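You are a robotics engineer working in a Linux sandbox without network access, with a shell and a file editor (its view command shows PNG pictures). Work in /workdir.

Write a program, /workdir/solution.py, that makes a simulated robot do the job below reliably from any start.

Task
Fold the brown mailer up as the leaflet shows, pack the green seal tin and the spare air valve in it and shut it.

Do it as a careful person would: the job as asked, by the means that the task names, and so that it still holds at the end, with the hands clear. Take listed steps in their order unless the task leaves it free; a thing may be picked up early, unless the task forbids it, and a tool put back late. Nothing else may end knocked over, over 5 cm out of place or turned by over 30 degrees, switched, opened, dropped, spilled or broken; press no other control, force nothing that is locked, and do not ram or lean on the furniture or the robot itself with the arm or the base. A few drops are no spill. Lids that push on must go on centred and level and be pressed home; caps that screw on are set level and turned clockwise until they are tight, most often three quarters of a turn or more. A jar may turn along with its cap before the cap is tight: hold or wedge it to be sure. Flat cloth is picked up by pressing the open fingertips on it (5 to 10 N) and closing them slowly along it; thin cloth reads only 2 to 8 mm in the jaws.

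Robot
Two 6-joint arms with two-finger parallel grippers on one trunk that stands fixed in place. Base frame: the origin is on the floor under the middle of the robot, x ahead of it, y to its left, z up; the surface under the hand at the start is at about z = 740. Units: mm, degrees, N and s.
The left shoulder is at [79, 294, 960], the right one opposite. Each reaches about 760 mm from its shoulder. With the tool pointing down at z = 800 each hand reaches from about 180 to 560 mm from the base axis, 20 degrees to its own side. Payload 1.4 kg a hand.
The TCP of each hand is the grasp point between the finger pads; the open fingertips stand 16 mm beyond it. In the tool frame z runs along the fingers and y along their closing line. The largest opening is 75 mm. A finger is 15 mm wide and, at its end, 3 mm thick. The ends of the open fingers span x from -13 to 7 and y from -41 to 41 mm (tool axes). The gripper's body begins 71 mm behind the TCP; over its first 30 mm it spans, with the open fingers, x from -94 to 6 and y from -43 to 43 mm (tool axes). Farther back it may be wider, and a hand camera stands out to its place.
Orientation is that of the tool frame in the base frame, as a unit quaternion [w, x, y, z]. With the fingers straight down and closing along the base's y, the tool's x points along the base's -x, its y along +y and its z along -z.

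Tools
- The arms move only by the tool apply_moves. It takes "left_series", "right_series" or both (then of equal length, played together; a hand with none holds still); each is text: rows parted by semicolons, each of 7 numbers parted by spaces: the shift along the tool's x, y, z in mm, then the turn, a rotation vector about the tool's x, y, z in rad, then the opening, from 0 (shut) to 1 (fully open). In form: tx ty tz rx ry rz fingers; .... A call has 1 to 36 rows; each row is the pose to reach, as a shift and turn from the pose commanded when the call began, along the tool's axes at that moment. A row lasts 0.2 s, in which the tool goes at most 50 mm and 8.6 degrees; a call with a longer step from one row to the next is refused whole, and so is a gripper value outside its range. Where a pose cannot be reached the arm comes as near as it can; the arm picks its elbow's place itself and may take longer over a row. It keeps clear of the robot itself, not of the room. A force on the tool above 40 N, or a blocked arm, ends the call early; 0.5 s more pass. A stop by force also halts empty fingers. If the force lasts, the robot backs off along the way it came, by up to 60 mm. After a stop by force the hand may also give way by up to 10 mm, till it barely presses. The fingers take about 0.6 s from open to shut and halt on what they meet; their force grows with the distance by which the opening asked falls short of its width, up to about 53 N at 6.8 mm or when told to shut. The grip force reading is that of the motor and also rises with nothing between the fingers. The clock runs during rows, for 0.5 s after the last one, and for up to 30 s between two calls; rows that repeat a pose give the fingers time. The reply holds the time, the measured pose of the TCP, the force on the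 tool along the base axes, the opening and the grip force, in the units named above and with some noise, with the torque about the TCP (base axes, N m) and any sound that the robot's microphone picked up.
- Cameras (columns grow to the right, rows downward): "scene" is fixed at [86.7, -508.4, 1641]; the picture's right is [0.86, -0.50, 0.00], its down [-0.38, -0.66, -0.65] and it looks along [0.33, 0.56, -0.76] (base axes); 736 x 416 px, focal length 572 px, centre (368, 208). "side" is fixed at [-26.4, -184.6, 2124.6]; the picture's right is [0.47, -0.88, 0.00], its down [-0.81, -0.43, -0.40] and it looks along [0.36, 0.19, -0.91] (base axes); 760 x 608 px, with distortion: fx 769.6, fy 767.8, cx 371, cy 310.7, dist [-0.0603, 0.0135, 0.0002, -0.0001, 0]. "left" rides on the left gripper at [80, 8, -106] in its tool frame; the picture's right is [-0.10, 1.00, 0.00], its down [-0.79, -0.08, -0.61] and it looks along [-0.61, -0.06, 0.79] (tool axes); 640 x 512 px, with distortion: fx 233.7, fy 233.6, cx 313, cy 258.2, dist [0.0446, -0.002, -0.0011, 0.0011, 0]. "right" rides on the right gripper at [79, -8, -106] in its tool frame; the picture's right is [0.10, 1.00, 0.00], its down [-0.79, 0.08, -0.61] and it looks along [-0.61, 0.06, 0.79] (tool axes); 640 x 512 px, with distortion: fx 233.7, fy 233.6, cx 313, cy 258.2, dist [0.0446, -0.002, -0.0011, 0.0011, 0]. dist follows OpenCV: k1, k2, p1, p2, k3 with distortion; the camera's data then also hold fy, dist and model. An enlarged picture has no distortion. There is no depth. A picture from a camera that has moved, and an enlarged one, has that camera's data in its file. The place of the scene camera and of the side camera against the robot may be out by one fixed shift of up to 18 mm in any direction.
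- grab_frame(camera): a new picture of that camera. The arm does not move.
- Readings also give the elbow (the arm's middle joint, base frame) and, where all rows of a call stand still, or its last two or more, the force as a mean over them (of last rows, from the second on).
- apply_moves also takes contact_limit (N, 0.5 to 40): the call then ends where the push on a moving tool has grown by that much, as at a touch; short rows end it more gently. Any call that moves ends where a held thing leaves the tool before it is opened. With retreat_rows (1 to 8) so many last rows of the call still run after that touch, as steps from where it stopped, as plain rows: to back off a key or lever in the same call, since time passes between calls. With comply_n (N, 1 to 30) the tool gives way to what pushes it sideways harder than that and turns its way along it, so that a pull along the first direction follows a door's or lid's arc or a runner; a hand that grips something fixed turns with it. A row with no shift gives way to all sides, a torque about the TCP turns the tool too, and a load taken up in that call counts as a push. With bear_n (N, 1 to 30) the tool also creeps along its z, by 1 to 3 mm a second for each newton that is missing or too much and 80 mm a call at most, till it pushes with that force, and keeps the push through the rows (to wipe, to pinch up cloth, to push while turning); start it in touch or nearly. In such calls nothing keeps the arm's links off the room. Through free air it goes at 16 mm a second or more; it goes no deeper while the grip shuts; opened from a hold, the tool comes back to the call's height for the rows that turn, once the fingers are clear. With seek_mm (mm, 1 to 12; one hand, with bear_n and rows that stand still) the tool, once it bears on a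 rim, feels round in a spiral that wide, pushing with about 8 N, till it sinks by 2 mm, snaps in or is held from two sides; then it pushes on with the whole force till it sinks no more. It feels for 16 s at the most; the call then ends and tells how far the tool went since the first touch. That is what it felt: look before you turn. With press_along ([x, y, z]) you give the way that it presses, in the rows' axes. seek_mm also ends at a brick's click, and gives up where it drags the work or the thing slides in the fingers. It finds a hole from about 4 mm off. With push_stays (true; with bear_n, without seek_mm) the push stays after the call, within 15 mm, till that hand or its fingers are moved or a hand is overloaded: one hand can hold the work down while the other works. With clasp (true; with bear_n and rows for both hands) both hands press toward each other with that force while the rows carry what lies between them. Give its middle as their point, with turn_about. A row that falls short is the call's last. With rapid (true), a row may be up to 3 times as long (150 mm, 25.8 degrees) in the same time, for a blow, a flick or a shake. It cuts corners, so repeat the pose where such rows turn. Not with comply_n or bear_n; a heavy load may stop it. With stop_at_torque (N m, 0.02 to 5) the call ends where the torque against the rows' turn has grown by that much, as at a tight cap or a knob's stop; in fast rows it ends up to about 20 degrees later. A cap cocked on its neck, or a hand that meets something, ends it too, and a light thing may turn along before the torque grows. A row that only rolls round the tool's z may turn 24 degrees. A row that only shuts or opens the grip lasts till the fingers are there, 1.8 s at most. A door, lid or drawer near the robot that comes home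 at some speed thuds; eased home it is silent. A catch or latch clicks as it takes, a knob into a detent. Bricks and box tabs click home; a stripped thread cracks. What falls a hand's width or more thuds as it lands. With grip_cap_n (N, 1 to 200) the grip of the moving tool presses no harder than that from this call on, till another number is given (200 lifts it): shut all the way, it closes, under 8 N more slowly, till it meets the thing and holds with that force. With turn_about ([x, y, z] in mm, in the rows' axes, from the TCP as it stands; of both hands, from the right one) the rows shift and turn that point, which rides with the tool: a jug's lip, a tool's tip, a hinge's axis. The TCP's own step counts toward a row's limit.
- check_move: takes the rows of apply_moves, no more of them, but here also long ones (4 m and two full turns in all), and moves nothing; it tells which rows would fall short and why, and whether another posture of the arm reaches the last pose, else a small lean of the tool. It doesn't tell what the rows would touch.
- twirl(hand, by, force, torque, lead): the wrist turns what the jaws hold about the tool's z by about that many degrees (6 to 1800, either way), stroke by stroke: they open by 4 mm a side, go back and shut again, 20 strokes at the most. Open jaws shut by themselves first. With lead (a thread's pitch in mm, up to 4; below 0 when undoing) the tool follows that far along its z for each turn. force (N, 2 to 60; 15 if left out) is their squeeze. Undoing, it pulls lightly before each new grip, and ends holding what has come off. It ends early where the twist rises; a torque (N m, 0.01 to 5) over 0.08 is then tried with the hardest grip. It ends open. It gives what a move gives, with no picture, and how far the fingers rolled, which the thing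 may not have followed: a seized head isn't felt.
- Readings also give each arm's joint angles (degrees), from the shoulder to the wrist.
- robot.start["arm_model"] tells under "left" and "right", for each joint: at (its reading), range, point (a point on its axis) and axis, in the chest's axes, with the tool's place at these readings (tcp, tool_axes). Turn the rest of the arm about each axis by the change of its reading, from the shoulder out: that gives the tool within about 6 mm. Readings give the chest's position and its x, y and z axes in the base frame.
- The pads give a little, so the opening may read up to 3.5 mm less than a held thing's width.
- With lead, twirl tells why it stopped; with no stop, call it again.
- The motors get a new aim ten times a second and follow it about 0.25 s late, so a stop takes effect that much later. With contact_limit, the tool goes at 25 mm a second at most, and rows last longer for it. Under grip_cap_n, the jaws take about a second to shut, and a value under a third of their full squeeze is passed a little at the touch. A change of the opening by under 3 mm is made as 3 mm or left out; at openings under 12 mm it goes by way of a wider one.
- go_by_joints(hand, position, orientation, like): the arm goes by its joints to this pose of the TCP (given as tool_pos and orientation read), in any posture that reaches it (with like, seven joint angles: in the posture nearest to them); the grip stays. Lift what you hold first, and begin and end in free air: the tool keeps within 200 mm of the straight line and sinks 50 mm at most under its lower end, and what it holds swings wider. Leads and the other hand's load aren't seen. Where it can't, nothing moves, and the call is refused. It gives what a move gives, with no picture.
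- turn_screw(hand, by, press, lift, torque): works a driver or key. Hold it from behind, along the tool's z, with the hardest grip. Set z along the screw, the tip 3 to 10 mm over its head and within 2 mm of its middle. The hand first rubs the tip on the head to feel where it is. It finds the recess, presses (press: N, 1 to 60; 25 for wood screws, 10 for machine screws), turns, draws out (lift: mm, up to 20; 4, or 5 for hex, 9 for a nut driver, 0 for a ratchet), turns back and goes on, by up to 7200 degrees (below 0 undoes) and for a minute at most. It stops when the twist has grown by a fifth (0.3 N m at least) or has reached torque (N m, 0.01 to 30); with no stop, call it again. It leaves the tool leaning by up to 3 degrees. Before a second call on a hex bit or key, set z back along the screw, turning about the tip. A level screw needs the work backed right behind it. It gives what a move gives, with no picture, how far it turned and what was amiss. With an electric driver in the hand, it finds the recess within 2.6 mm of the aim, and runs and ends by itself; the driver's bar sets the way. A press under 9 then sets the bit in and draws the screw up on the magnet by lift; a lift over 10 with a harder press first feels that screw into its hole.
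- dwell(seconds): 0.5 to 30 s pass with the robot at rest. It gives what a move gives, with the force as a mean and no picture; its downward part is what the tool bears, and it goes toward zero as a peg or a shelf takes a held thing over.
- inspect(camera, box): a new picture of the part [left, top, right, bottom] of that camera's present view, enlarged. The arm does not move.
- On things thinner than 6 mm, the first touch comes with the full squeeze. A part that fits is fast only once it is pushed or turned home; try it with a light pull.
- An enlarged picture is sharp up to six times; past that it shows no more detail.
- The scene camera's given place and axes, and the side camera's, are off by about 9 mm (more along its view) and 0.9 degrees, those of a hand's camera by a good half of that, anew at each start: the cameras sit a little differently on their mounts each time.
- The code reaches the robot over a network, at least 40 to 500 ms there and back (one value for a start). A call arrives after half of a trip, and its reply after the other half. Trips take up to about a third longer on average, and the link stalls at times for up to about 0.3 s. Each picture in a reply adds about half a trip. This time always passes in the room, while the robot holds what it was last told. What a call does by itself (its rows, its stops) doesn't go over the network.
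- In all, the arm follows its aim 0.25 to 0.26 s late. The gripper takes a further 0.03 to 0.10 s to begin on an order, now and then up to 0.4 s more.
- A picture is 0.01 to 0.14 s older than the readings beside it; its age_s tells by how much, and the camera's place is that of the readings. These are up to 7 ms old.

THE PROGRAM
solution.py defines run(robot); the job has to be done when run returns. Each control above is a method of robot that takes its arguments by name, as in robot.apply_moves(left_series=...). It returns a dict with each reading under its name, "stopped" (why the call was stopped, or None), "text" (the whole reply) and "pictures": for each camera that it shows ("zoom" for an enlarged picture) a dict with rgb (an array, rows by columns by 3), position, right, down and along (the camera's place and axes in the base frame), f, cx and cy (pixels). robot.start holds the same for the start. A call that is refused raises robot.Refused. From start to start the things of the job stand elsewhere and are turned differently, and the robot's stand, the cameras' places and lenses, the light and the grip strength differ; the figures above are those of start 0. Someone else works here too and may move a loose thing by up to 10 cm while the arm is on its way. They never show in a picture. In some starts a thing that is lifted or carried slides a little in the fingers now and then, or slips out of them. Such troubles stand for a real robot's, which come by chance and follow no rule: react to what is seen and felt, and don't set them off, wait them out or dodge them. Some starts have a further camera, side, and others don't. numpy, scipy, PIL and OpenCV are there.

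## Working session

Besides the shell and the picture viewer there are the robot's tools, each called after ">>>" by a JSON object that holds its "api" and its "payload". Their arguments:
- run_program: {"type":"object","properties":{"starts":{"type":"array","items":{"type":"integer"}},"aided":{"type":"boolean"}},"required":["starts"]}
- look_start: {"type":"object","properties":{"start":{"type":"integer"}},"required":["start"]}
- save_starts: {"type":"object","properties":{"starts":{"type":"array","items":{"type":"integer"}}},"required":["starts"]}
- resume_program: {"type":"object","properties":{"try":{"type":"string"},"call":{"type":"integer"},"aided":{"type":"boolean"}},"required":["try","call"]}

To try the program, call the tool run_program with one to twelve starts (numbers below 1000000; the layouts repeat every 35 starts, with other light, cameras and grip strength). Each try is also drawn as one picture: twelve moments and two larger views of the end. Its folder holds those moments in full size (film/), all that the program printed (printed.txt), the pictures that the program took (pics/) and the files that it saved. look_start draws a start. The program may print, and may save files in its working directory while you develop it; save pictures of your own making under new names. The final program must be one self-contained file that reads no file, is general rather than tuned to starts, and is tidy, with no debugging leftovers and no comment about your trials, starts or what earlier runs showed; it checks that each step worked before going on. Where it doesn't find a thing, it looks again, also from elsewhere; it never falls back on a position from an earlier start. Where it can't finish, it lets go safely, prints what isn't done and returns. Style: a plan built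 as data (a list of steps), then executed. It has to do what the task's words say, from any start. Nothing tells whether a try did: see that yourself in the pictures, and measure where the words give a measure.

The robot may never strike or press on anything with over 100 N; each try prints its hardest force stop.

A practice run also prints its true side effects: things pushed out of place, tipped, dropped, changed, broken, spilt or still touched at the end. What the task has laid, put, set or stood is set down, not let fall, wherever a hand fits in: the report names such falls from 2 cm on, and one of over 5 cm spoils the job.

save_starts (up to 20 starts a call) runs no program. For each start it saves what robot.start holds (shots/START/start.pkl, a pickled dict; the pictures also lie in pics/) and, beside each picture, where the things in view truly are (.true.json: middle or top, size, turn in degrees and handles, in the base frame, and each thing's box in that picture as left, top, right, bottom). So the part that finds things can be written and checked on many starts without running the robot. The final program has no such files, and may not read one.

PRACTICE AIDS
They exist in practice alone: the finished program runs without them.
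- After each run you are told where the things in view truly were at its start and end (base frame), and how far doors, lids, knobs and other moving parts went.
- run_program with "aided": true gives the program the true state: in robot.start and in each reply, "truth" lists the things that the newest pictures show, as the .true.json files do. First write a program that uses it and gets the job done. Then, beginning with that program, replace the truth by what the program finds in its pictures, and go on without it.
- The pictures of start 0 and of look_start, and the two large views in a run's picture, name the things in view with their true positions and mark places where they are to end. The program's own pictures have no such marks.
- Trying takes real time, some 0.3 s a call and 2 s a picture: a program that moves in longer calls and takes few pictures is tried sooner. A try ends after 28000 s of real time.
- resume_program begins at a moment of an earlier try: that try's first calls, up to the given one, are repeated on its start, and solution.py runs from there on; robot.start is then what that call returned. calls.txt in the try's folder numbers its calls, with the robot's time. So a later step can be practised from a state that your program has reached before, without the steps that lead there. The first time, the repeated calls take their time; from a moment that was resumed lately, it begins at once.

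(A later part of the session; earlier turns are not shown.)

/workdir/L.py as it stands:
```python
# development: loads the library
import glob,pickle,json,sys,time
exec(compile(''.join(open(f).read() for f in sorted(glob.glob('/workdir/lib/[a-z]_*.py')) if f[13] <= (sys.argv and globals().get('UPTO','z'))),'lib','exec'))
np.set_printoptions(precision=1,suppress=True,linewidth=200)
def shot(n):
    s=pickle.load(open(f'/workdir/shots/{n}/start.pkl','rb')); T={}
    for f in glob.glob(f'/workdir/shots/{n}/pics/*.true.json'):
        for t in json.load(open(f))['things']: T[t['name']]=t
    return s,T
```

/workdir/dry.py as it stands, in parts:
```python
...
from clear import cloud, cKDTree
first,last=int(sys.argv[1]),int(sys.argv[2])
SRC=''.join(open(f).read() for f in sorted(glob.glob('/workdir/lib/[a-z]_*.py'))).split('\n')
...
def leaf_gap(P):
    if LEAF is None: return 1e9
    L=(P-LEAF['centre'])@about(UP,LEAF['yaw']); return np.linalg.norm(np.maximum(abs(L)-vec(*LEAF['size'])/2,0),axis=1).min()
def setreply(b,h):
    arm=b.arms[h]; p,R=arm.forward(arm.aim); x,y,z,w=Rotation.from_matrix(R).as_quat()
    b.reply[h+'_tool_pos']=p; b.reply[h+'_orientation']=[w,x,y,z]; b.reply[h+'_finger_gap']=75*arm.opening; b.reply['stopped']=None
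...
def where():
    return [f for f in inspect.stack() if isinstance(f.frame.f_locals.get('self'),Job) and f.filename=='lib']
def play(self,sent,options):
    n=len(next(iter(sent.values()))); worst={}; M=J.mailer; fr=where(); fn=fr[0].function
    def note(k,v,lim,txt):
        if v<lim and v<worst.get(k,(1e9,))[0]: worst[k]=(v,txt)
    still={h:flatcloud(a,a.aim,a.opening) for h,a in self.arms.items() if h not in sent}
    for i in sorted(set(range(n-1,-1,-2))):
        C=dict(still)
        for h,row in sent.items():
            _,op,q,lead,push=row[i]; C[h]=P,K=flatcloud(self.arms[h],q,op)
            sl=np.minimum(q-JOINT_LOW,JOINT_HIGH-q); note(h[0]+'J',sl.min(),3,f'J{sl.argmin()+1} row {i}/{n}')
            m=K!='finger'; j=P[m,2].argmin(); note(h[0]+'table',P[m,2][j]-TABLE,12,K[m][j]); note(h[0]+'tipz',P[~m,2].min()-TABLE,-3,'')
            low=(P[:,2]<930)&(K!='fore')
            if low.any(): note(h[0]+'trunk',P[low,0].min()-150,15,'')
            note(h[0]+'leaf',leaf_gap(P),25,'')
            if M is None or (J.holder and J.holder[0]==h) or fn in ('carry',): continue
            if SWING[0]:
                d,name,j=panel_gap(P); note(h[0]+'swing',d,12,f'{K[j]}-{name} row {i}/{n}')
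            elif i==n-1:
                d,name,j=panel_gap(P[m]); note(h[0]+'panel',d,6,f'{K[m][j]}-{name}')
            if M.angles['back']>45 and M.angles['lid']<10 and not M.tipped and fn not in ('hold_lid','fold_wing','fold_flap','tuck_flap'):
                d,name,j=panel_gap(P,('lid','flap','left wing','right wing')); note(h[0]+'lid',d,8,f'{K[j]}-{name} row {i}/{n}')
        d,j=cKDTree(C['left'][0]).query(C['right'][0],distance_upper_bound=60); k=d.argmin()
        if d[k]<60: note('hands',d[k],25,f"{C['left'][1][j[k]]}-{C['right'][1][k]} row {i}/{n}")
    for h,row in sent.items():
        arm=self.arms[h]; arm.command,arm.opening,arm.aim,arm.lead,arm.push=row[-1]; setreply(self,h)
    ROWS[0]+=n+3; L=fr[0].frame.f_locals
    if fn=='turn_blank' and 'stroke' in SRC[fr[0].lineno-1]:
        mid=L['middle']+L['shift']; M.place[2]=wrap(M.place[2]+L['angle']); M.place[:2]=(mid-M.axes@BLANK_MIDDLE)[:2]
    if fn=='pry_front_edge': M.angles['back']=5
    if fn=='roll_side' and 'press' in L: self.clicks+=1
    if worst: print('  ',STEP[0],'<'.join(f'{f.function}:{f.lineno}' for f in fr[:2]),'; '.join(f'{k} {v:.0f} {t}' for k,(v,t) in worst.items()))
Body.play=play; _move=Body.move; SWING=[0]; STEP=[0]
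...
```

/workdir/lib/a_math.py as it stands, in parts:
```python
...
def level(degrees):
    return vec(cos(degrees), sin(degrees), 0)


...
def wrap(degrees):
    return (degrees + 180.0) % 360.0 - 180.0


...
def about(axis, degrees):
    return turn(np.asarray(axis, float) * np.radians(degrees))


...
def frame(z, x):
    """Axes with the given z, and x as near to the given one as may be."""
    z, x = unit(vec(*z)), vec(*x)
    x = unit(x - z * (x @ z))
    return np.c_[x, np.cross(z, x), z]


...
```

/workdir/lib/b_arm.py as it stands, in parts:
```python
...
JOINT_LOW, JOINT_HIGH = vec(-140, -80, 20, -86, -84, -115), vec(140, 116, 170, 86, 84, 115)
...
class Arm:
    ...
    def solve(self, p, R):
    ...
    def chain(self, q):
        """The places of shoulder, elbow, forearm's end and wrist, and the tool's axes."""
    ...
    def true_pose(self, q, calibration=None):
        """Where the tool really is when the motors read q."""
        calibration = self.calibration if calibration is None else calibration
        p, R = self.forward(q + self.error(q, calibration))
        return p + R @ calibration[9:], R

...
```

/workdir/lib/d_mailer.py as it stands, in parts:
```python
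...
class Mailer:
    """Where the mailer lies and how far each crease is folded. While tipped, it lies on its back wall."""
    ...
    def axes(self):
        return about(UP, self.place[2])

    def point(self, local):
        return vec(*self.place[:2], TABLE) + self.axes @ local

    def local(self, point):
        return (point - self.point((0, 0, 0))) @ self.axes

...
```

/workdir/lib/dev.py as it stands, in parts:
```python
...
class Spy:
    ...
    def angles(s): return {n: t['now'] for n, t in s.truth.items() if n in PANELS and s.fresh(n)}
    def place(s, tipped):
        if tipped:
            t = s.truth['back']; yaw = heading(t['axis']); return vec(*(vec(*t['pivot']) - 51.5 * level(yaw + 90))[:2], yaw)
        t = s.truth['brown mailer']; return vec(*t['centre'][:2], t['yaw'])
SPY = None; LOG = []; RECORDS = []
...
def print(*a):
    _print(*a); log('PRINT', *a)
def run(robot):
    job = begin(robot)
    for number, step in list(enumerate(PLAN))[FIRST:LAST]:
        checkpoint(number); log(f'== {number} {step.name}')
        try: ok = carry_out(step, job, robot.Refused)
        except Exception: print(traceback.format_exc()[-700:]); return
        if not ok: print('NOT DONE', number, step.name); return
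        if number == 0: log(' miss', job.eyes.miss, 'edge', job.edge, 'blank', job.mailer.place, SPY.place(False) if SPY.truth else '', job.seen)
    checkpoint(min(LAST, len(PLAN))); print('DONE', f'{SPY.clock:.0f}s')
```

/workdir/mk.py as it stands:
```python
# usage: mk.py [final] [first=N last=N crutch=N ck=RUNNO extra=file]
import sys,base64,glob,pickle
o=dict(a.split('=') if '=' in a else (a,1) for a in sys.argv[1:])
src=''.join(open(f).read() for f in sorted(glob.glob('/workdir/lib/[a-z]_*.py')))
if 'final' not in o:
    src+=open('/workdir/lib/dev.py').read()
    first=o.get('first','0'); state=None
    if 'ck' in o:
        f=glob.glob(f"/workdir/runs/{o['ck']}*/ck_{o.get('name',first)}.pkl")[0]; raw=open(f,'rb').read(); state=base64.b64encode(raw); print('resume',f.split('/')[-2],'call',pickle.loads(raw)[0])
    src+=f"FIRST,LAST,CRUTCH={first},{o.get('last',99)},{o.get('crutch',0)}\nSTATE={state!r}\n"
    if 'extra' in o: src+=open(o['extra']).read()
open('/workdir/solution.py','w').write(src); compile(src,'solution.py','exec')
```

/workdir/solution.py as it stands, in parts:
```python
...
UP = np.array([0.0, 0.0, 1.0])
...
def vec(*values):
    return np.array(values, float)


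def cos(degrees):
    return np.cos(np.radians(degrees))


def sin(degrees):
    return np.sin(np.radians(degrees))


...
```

View /workdir/v/s.png

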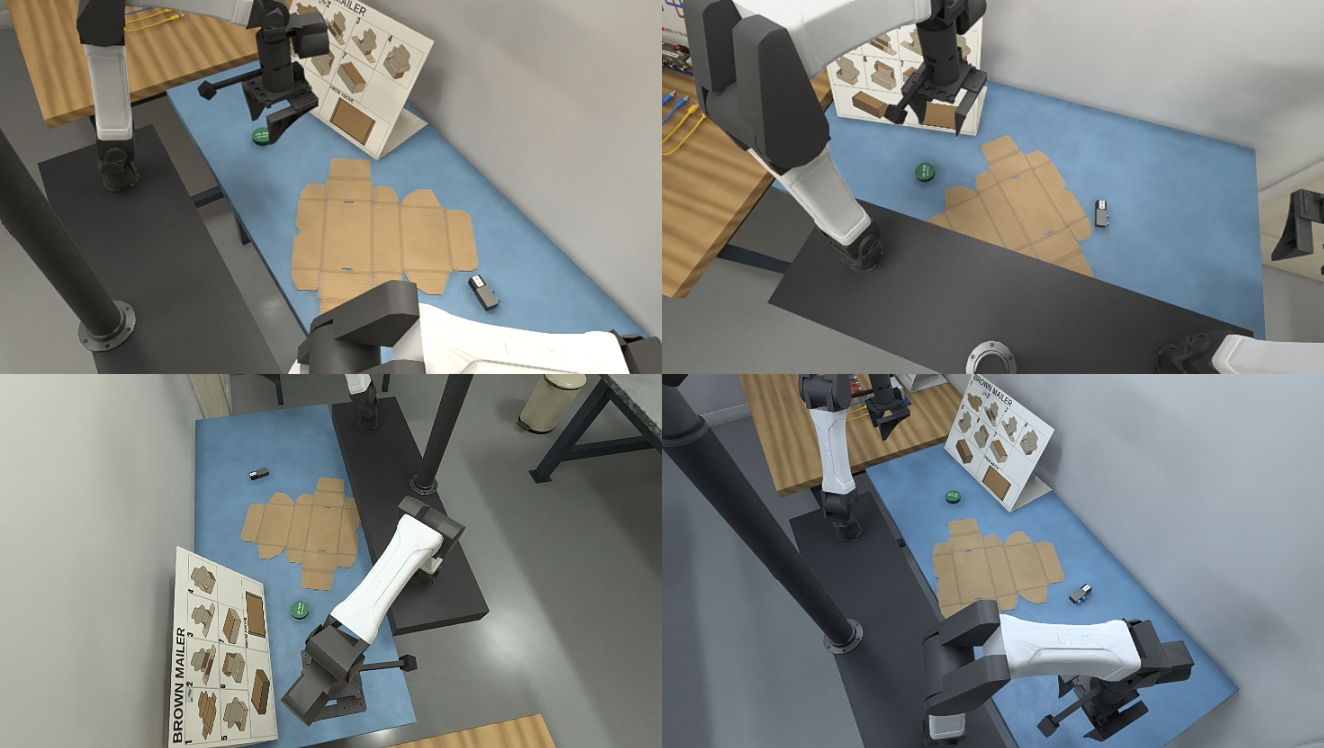

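```bash
cd /workdir; python3 - <<'E'
s=open('/workdir/dry.py').read()
old=s[s.index("    L=(P-LEAF['centre'])"):s.index("def setreply")]
s=s.replace(old,"""    L=(P-LEAF['centre'])@about(UP,LEAF['yaw'])+vec(0,96.5,132.5); u=L[:,1]*sin(27)+L[:,2]*cos(27); w=L[:,1]*cos(27)-L[:,2]*sin(27)
    return np.linalg.norm(np.c_[np.maximum(abs(L[:,0])-210,0),np.maximum(abs(u-148)-150,0),np.minimum(w,0)],axis=1).min()
""")
s=s.replace("    if worst: print(","    if ONLY: worst={k:v for k,v in worst.items() if any(o in k for o in ONLY)}\n    if worst: print(")
s=s.replace("first,last=","import os; ONLY=os.environ.get('ONLY','').split()\nfirst,last=")
open('/workdir/dry.py','w').write(s)
E
ONLY="leaf J hands trunk" python3 dry.py 0 99 0 20 & ONLY="leaf J hands trunk" python3 dry.py 0 99 34 10 > /tmp/o; wait; cat /tmp/o
```

```text
layout 0 edge 246.0 {'tin': (array([399., 383.]), 162.0), 'valve': (array([ 586., -223.]), 81.0)} [645.0, 404.0, 873.0]
   4 raise_back:1180 hands 22 finger-finger row 8/9
   6 fold_ears:1260 lleaf 15 
   6 fold_ears:1263 hands 23 finger-carriage row 34/35
   8 lock_first_side:1318 lJ 1 J6 row 3/4
   8 lock_first_side:1321 lJ 1 J6 row 0/5
   8 lock_first_side:1321 lJ 1 J6 row 2/3
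   8 lock_first_side:1321 lJ 1 J6 row 1/4
   8 lock_first_side:1321 lJ 1 J6 row 1/4
   8 lock_first_side:1326 lJ 1 J6 row 0/13
   time 525
layout 20 edge 181.2 {'tin': (array([316., 313.]), -160.0), 'valve': (array([ 352., -162.]), 10.0)} [536.0, 449.0, 873.0]
   3 turn_blank:1152 ltrunk 13 ; rtrunk 13 
   3 turn_blank:1154 ltrunk 13 ; rtrunk 13 
   4 raise_back:1180 hands 22 finger-finger row 8/9
   6 fold_ears:1260 lleaf 0 
   6 fold_ears:1261 lleaf 21 
   6 fold_ears:1263 lleaf 24 ; hands 23 finger-carriage row 34/35
   8 lock_first_side:1318 lJ 1 J6 row 3/4
   8 lock_first_side:1321 lJ 1 J6 row 0/5
   8 lock_first_side:1321 lJ 1 J6 row 2/3
   8 lock_first_side:1321 lJ 1 J6 row 1/4
   8 lock_first_side:1321 lJ 1 J6 row 1/4
   8 lock_first_side:1326 lJ 1 J6 row 0/13
   9 raise_side:1278<lock_second_side:1334 lleaf 18 
   13 fold_wing:1358 lleaf 0 
   13 fold_wing:1360 lleaf 0 
   13 fold_wing:1361 lleaf 0 
   13 fold_wing:1363 lleaf 10 
   time 542
layout 34 edge 153.0 {'tin': (array([394., 297.]), 74.0), 'valve': (array([ 466., -250.]), 15.0)} [588.0, 402.0, 873.0]
   4 raise_back:1180 hands 22 finger-finger row 8/9
   6 fold_ears:1260 lleaf 0 
   6 fold_ears:1261 lleaf 0 
   6 fold_ears:1263 lleaf 16 ; hands 23 finger-carriage row 34/35
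   8 lock_first_side:1318 lJ 1 J6 row 3/4
   8 lock_first_side:1321 lJ 1 J6 row 0/5
   8 lock_first_side:1321 lJ 1 J6 row 2/3
   8 lock_first_side:1321 lJ 1 J6 row 1/4
   8 lock_first_side:1321 lJ 1 J6 row 1/4
   8 lock_first_side:1326 lJ 1 J6 row 0/13
   9 raise_side:1278<lock_second_side:1334 lleaf 25 
   13 fold_wing:1358 lleaf 0 
   13 fold_wing:1360 lleaf 0 
   13 fold_wing:1361 lleaf 0 
   13 fold_wing:1363 lleaf 21 
   time 531
layout 10 edge 345.0 {'tin': (array([496., 315.]), -101.0), 'valve': (array([ 716., -259.]), -33.0)} None
   4 raise_back:1180 hands 22 finger-finger row 8/9
   6 fold_ears:1263 hands 23 finger-carriage row 34/35
   8 lock_first_side:1318 lJ 2 J6 row 3/4
   8 lock_first_side:1321 lJ 2 J6 row 1/6
   8 lock_first_side:1321 lJ 2 J6 row 2/3
   8 lock_first_side:1321 lJ 2 J6 row 1/4
   8 lock_first_side:1321 lJ 2 J6 row 1/4
   8 lock_first_side:1326 lJ 2 J6 row 0/13
   14 fold_flap:1383 rJ 0 J4 row 9/10
   15 tuck_flap:1404 rJ -6 J3 row 15/16
   time 539
```

```bash
cd /workdir; cat > feas.py <<'E'
# development: for each step, the margins (joints, leaflet, trunk) as a function of the mailer's place
import sys; steps=[int(a) for a in sys.argv[1:]]; sys.argv=['','0','99','5']
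src=open('/workdir/dry.py').read()
REC={}
src=src.replace("def play(self,sent,options):","""def play(self,sent,options):
    fr=where(); M=J.mailer
    if M is not None and not any(f.function in ('watch','carry','find','pick','survey') for f in fr):
        for h,row in sent.items():
            for r in ([row[-1]] if SWING[0] else row[::-3]):
                p,R=self.arms[h].true_pose(r[2]); REC.setdefault((STEP[0],fr[0].function),[]).append((h,M.local(p),M.axes.T@R,r[1]))
    for h,row in sent.items():
        arm=self.arms[h]; arm.command,arm.opening,arm.aim,arm.lead,arm.push=row[-1]; setreply(self,h)
    L=fr[0].frame.f_locals; fn=fr[0].function
    if fn=='turn_blank' and 'stroke' in SRC[fr[0].lineno-1]:
        mid=L['middle']+L['shift']; M.place[2]=wrap(M.place[2]+L['angle']); M.place[:2]=(mid-M.axes@BLANK_MIDDLE)[:2]
    if fn=='pry_front_edge': M.angles['back']=5
    if fn=='roll_side' and 'press' in L: self.clicks+=1
def play0(self,sent,options):""")
exec(src)
LEAF=dict(centre=vec(525,400,873),yaw=-88)
def margins(rows,place):
    m=Mailer(place); sl,lf,tr=(99,''),99,99
    for h,p,R,op in rows:
        arm=J.body.arms[h]; p,R=m.point(p),m.axes@R; q=arm.solve(p,R); s=np.minimum(q-JOINT_LOW,JOINT_HIGH-q)
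        if s.min()<sl[0]: sl=s.min(),f'{h[0]}{s.argmin()+1}'
        pts,_=arm.chain(q); lean=q[1]+q[2]+q[3]; x=level(q[0])*cos(lean)-UP*sin(lean)
        S=np.array([p+R@vec(80,0,-122),p+R@vec(-75,40,-65),p+R@vec(-75,-40,-65),p+R@vec(-15,40,-65),p+R@vec(-15,-40,-65),pts[3],pts[3]-60*x,pts[2],(pts[1]+pts[2])/2]); r=vec(20,25,25,22,22,30,35,42,33)
        low=S[:-1,2]-r[:-1]<930
        if low.any(): tr=min(tr,(S[:-1,0]-r[:-1])[low].min()-150)
        if h==LEFT: lf=min(lf,min(leaf_gap(s_[None])-r_ for s_,r_ in zip(S,r)))
    return sl,lf,tr
import os
XS=eval(os.environ.get('XS','(400,430,460)')); YS=eval(os.environ.get('YS','(-160,-120,-80,-40,0)')); YAWS=eval(os.environ.get('YAWS','(-100,-90,-80,-70)'))
for st in steps:
    rows=sum((v for k,v in REC.items() if k[0]==st),[]); print('step',st,PLAN[st].name,len(rows),'cols y',YS)
    for x in XS:
        for yaw in YAWS:
            out=[]
            for y in YS:
                (sl,j),lf,tr=margins(rows,(x,y,yaw)); out.append(f"{sl:3.0f}{j}"+(f' L{lf:.0f}' if lf<40 else '')+(f' T{tr:.0f}' if tr<20 else ''))
            print(' ',x,yaw,'|'.join(o.ljust(14) for o in out))
E
python3 feas.py 6 7 8 > /tmp/a & python3 feas.py 9 12 13 > /tmp/b; wait; cat /tmp/a /tmp/b
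```

```text
layout 5 edge 270.0 {'tin': (array([387., 261.]), 145.0), 'valve': (array([ 538., -284.]), 16.0)} None
   time 48
step 6 fold the left ears in 36 cols y (-160, -120, -80, -40, 0)
  400 -100  26l3 L15     | 32l6 L-25    | 26l6 L-42    | 19l6 L-42    | 10l6 L-42    
  400 -90  38l3 L11     | 31l3 L-29    | 26l3 L-35    | 23l3 L-35    | 21l3 L-35    
  400 -80  34l3 L12     | 27l3 L-19    | 20l3 L-25    | 15l3 L-31    | 12l3 L-35    
  400 -70  26l3 L22     | 21l3 L-16    | 16l3 L-21    | 12l3 L-25    |  6l3 L-25 T20
  430 -100  -6l3 L3      |  5l3 L-24    | 11l3 L-42    | 10l3 L-42    |  4l3 L-42    
  430 -90  42l5 L1      | 38l3 L-31    | 33l3 L-35    | 30l3 L-35    | 24l6 L-35    
  430 -80  39l3 L3      | 32l3 L-35    | 26l3 L-35    | 22l3 L-35    | 18l3 L-35    
  430 -70  32l3 L23     | 27l3 L-17    | 23l3 L-25    | 17l3 L-25    | 12l3 L-25    
  460 -100  -6l3 L-2     | -6l3 L-39    | -6l3 L-42    | -6l3 L-42    | -6l3 L-42    
  460 -90  25l3 L-9     | 33l3 L-42    | 36l6 L-42    | 30l6 L-42    | 23l6 L-42    
  460 -80  45l3 L-4     | 38l3 L-35    | 33l3 L-35    | 28l3 L-35    | 25l3 L-35    
  460 -70  39l3 L7      | 34l3 L-17    | 29l3 L-27    | 23l3 L-35    | 19l3 L-35    
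step 7 fold the right ears in 44 cols y (-160, -120, -80, -40, 0)
  400 -100  -4r6         |  9r6         | 11r3         | 10r3         | 12r3         
  400 -90 -19r6         | -7r6         |  5r6         | 16r6         | 21r3         
  400 -80 -32r6         |-21r6         |-11r6         |  0r6         | 10r6         
  400 -70 -43r6         |-34r6         |-25r6         |-15r6         | -6r3         
  430 -100  -0r6         | 11r6         | 18r3         | 17r3         | 18r3 L39     
  430 -90 -16r6         | -5r6         |  6r6         | 16r6         | 24r6         
  430 -80 -29r6         |-20r6         |-10r6         | -6r3         |  4r3         
  430 -70 -41r6         |-33r6         |-24r6         |-15r6         | -6r6         
  460 -100   2r6         | 12r6         | 22r6         | 24r3 L37     | 25r3 L13     
  460 -90 -13r6         | -6r3         |  6r6         | 15r6         | 23r6         
  460 -80 -27r6         |-18r6         | -9r6         | -6r3         | -6r3         
  460 -70 -40r6         |-32r6         |-24r6         |-15r6         | -7r6         
step 8 raise and lock the right side 53 cols y (-160, -120, -80, -40, 0)
  400 -100  -8l6         | -1l6 L7      |  7l6 L-12    | 16l6 L-32    | 18r3 L-35    
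  400 -90 -24l6         |-18l6         |-11l6 L36     | -2l6 L13     |  8l6 L-8     
  400 -80 -37l6         |-33l6         |-27l6         |-20l6 L36     |-11l6 L16     
  400 -70 -49l6         |-45l6         |-41l6         |-35l6         |-27l6         
  430 -100  -6l6 L33     |  1l6 L-12    |  9l6 L-34    | 18l6 L-35    | 25r3 L-35    
  430 -90 -22l6         |-16l6 L35     | -9l6 L11     | -0l6 L-15    |  9l6 L-23    
  430 -80 -35l6         |-30l6         |-25l6         |-18l6 L18     | -9l6 L-10    
  430 -70 -47l6         |-43l6         |-38l6         |-33l6 L38     |-26l6 L17     
  460 -100  -3l6 L23     |  4l6 L-13    | 11l6 L-35    | 20l6 L-35    | 25l4 L-35    
  460 -90 -19l6         |-14l6 L8      | -7l6 L-13    |  1l6 L-35    | 10l6 L-35    
  460 -80 -33l6         |-28l6         |-23l6 L24     |-16l6 L-1     | -8l6 L-22    
  460 -70 -45l6         |-41l6         |-37l6         |-31l6 L23     |-24l6 L-9     
layout 5 edge 270.0 {'tin': (array([387., 261.]), 145.0), 'valve': (array([ 538., -284.]), 16.0)} None
   time 48
step 9 raise and lock the left side 37 cols y (-160, -120, -80, -40, 0)
  400 -100  23r3 L-21 T18| 27r3 L-25 T18| 31l5 L-25 T18| 30l5 L-25 T18| 29l5 L-26 T18
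  400 -90  25r3 L8      | 27r3 L3      | 32r3 L1      | 32l5 L0      | 30l5 L-1     
  400 -80  15l3         | 14l3         | 15l3         | 17l3         | 18l3         
  400 -70   2l3 T-13    | -1l3 T-17    | -2l3 T-16    | -1l3 T-13    |  3l3 T-13    
  430 -100  30r3 L-28    | 33l5 L-34    | 31l5 L-35    | 30l5 L-35    | 29l5 L-35    
  430 -90  31r3 L-18    | 34r3 L-24    | 35l5 L-25    | 32l5 L-25    | 30l5 L-25    
  430 -80  22l3 L33     | 21l3 L25     | 22l3 L20     | 24l3 L19     | 25l3 L18     
  430 -70   9l3 T15     |  6l3 T13     |  5l3 T15     |  6l3 T17     | 10l3 T17     
  460 -100  35l5 L-35    | 33l5 L-35    | 31l5 L-35    | 30l5 L-35    | 29l5 L-35    
  460 -90  37l4 L-25    | 38l5 L-25    | 35l5 L-25    | 32l5 L-25    | 31l5 L-25    
  460 -80  29l3 L9      | 28l3 L-1     | 29l3 L-6     | 31l3 L-8     | 33l3 L-9     
  460 -70  15l3         | 12l3         | 12l3 L38     | 13l3 L37     | 16l3 L36     
step 12 fold the right wing 23 cols y (-160, -120, -80, -40, 0)
  400 -100  -6l3         | 15l4 L26     | 12l4 L25     |  7l4 L24     |  2l4 L18     
  400 -90 -12r4         | -1r4         |  9r4         | 20r4         | 19l4         
  400 -80 -32r4         |-29r4         |-25r4         | -7r4         |  3r4         
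  400 -70 -36r4         |-33r4         |-30r4         |-26r4         |-22r4         
  430 -100  -6l3 L24     | -6l3 L-1     |  2l4 L-2     | -2l4 L-3     | -7l4 L-9     
  430 -90 -27r4         | -9r4         |  3r4         | 14r4 L26     | 15l4 L23     
  430 -80 -31r4         |-28r4         |-24r4         |-19r4         |-14r4         
  430 -70 -37r4         |-34r4         |-30r4         |-26r4         |-22r4         
  460 -100  -6l3 L20     | -6l3 L-20    |-10l4 L-20    |-14l4 L-20    |-19l4 L-20    
  460 -90 -25r4 L30     |-21r4 L22     | -9r4 L21     |  6r4 L2      | 10l4 L-4     
  460 -80 -32r4         |-27r4         |-23r4         |-19r4 L32     |-14r4 L31     
  460 -70 -36r4         |-33r4         |-30r4         |-26r4         |-22r4         
step 13 fold the left wing 23 cols y (-160, -120, -80, -40, 0)
  400 -100   5r4 L-7     | 12r4 L-35    | 19r4 L-35    | 13l4 L-40    |  3l4 L-42    
  400 -90  -8r4 L-18    | -1r4 L-35    |  6r4 L-35    | 13r4 L-35    | 19r4 L-35    
  400 -80 -26r4 L33     |-17r4 L-3     |-10r4 L-17    | -4r4 L-24    |  2r4 L-25    
  400 -70 -40r4         |-37r4 L31     |-34r4 L20     |-30r4 L13     |-26r4 L12     
  430 -100   3r4 L-21    | 10r4 L-42    |  9l4 L-42    | -3l4 L-42    |-14l4 L-42    
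  430 -90 -13r4 L-18    | -5r4 L-35    |  2r4 L-35    |  9r4 L-35    | 15r4 L-35    
  430 -80 -35r4 L6      |-32r4 L-5     |-22r4 L-25    |-13r4 L-25    | -7r4 L-25    
  430 -70 -38r4 L32     |-36r4 L6      |-33r4 L-0     |-29r4 L-14    |-25r4 L-15    
  460 -100  -6l3 L-24    | -6l3 L-42    | -6l3 L-42    | -8l4 L-41    |-14l4 L-42    
  460 -90 -26r4 L-27    |-13r4 L-35    | -4r4 L-35    |  3r4 L-35    | 10r4 L-37    
  460 -80 -34r4 L-22    |-31r4 L-30    |-27r4 L-35    |-23r4 L-35    |-19r4 L-35    
  460 -70 -37r4 L24     |-34r4 L-16    |-31r4 L-25    |-28r4 L-25    |-25r4 L-25    
```

```bash
cd /workdir; python3 - <<'E'
s=open('lib/dev.py').read()
s=s.replace("job.seen)\n","job.seen, [SPY.truth.get('leaflet', {}).get(k) for k in ('centre', 'yaw')])\n")
open('lib/dev.py','w').write(s)
E
python3 mk.py last=4 crutch=1
```

```text
(no output)
```

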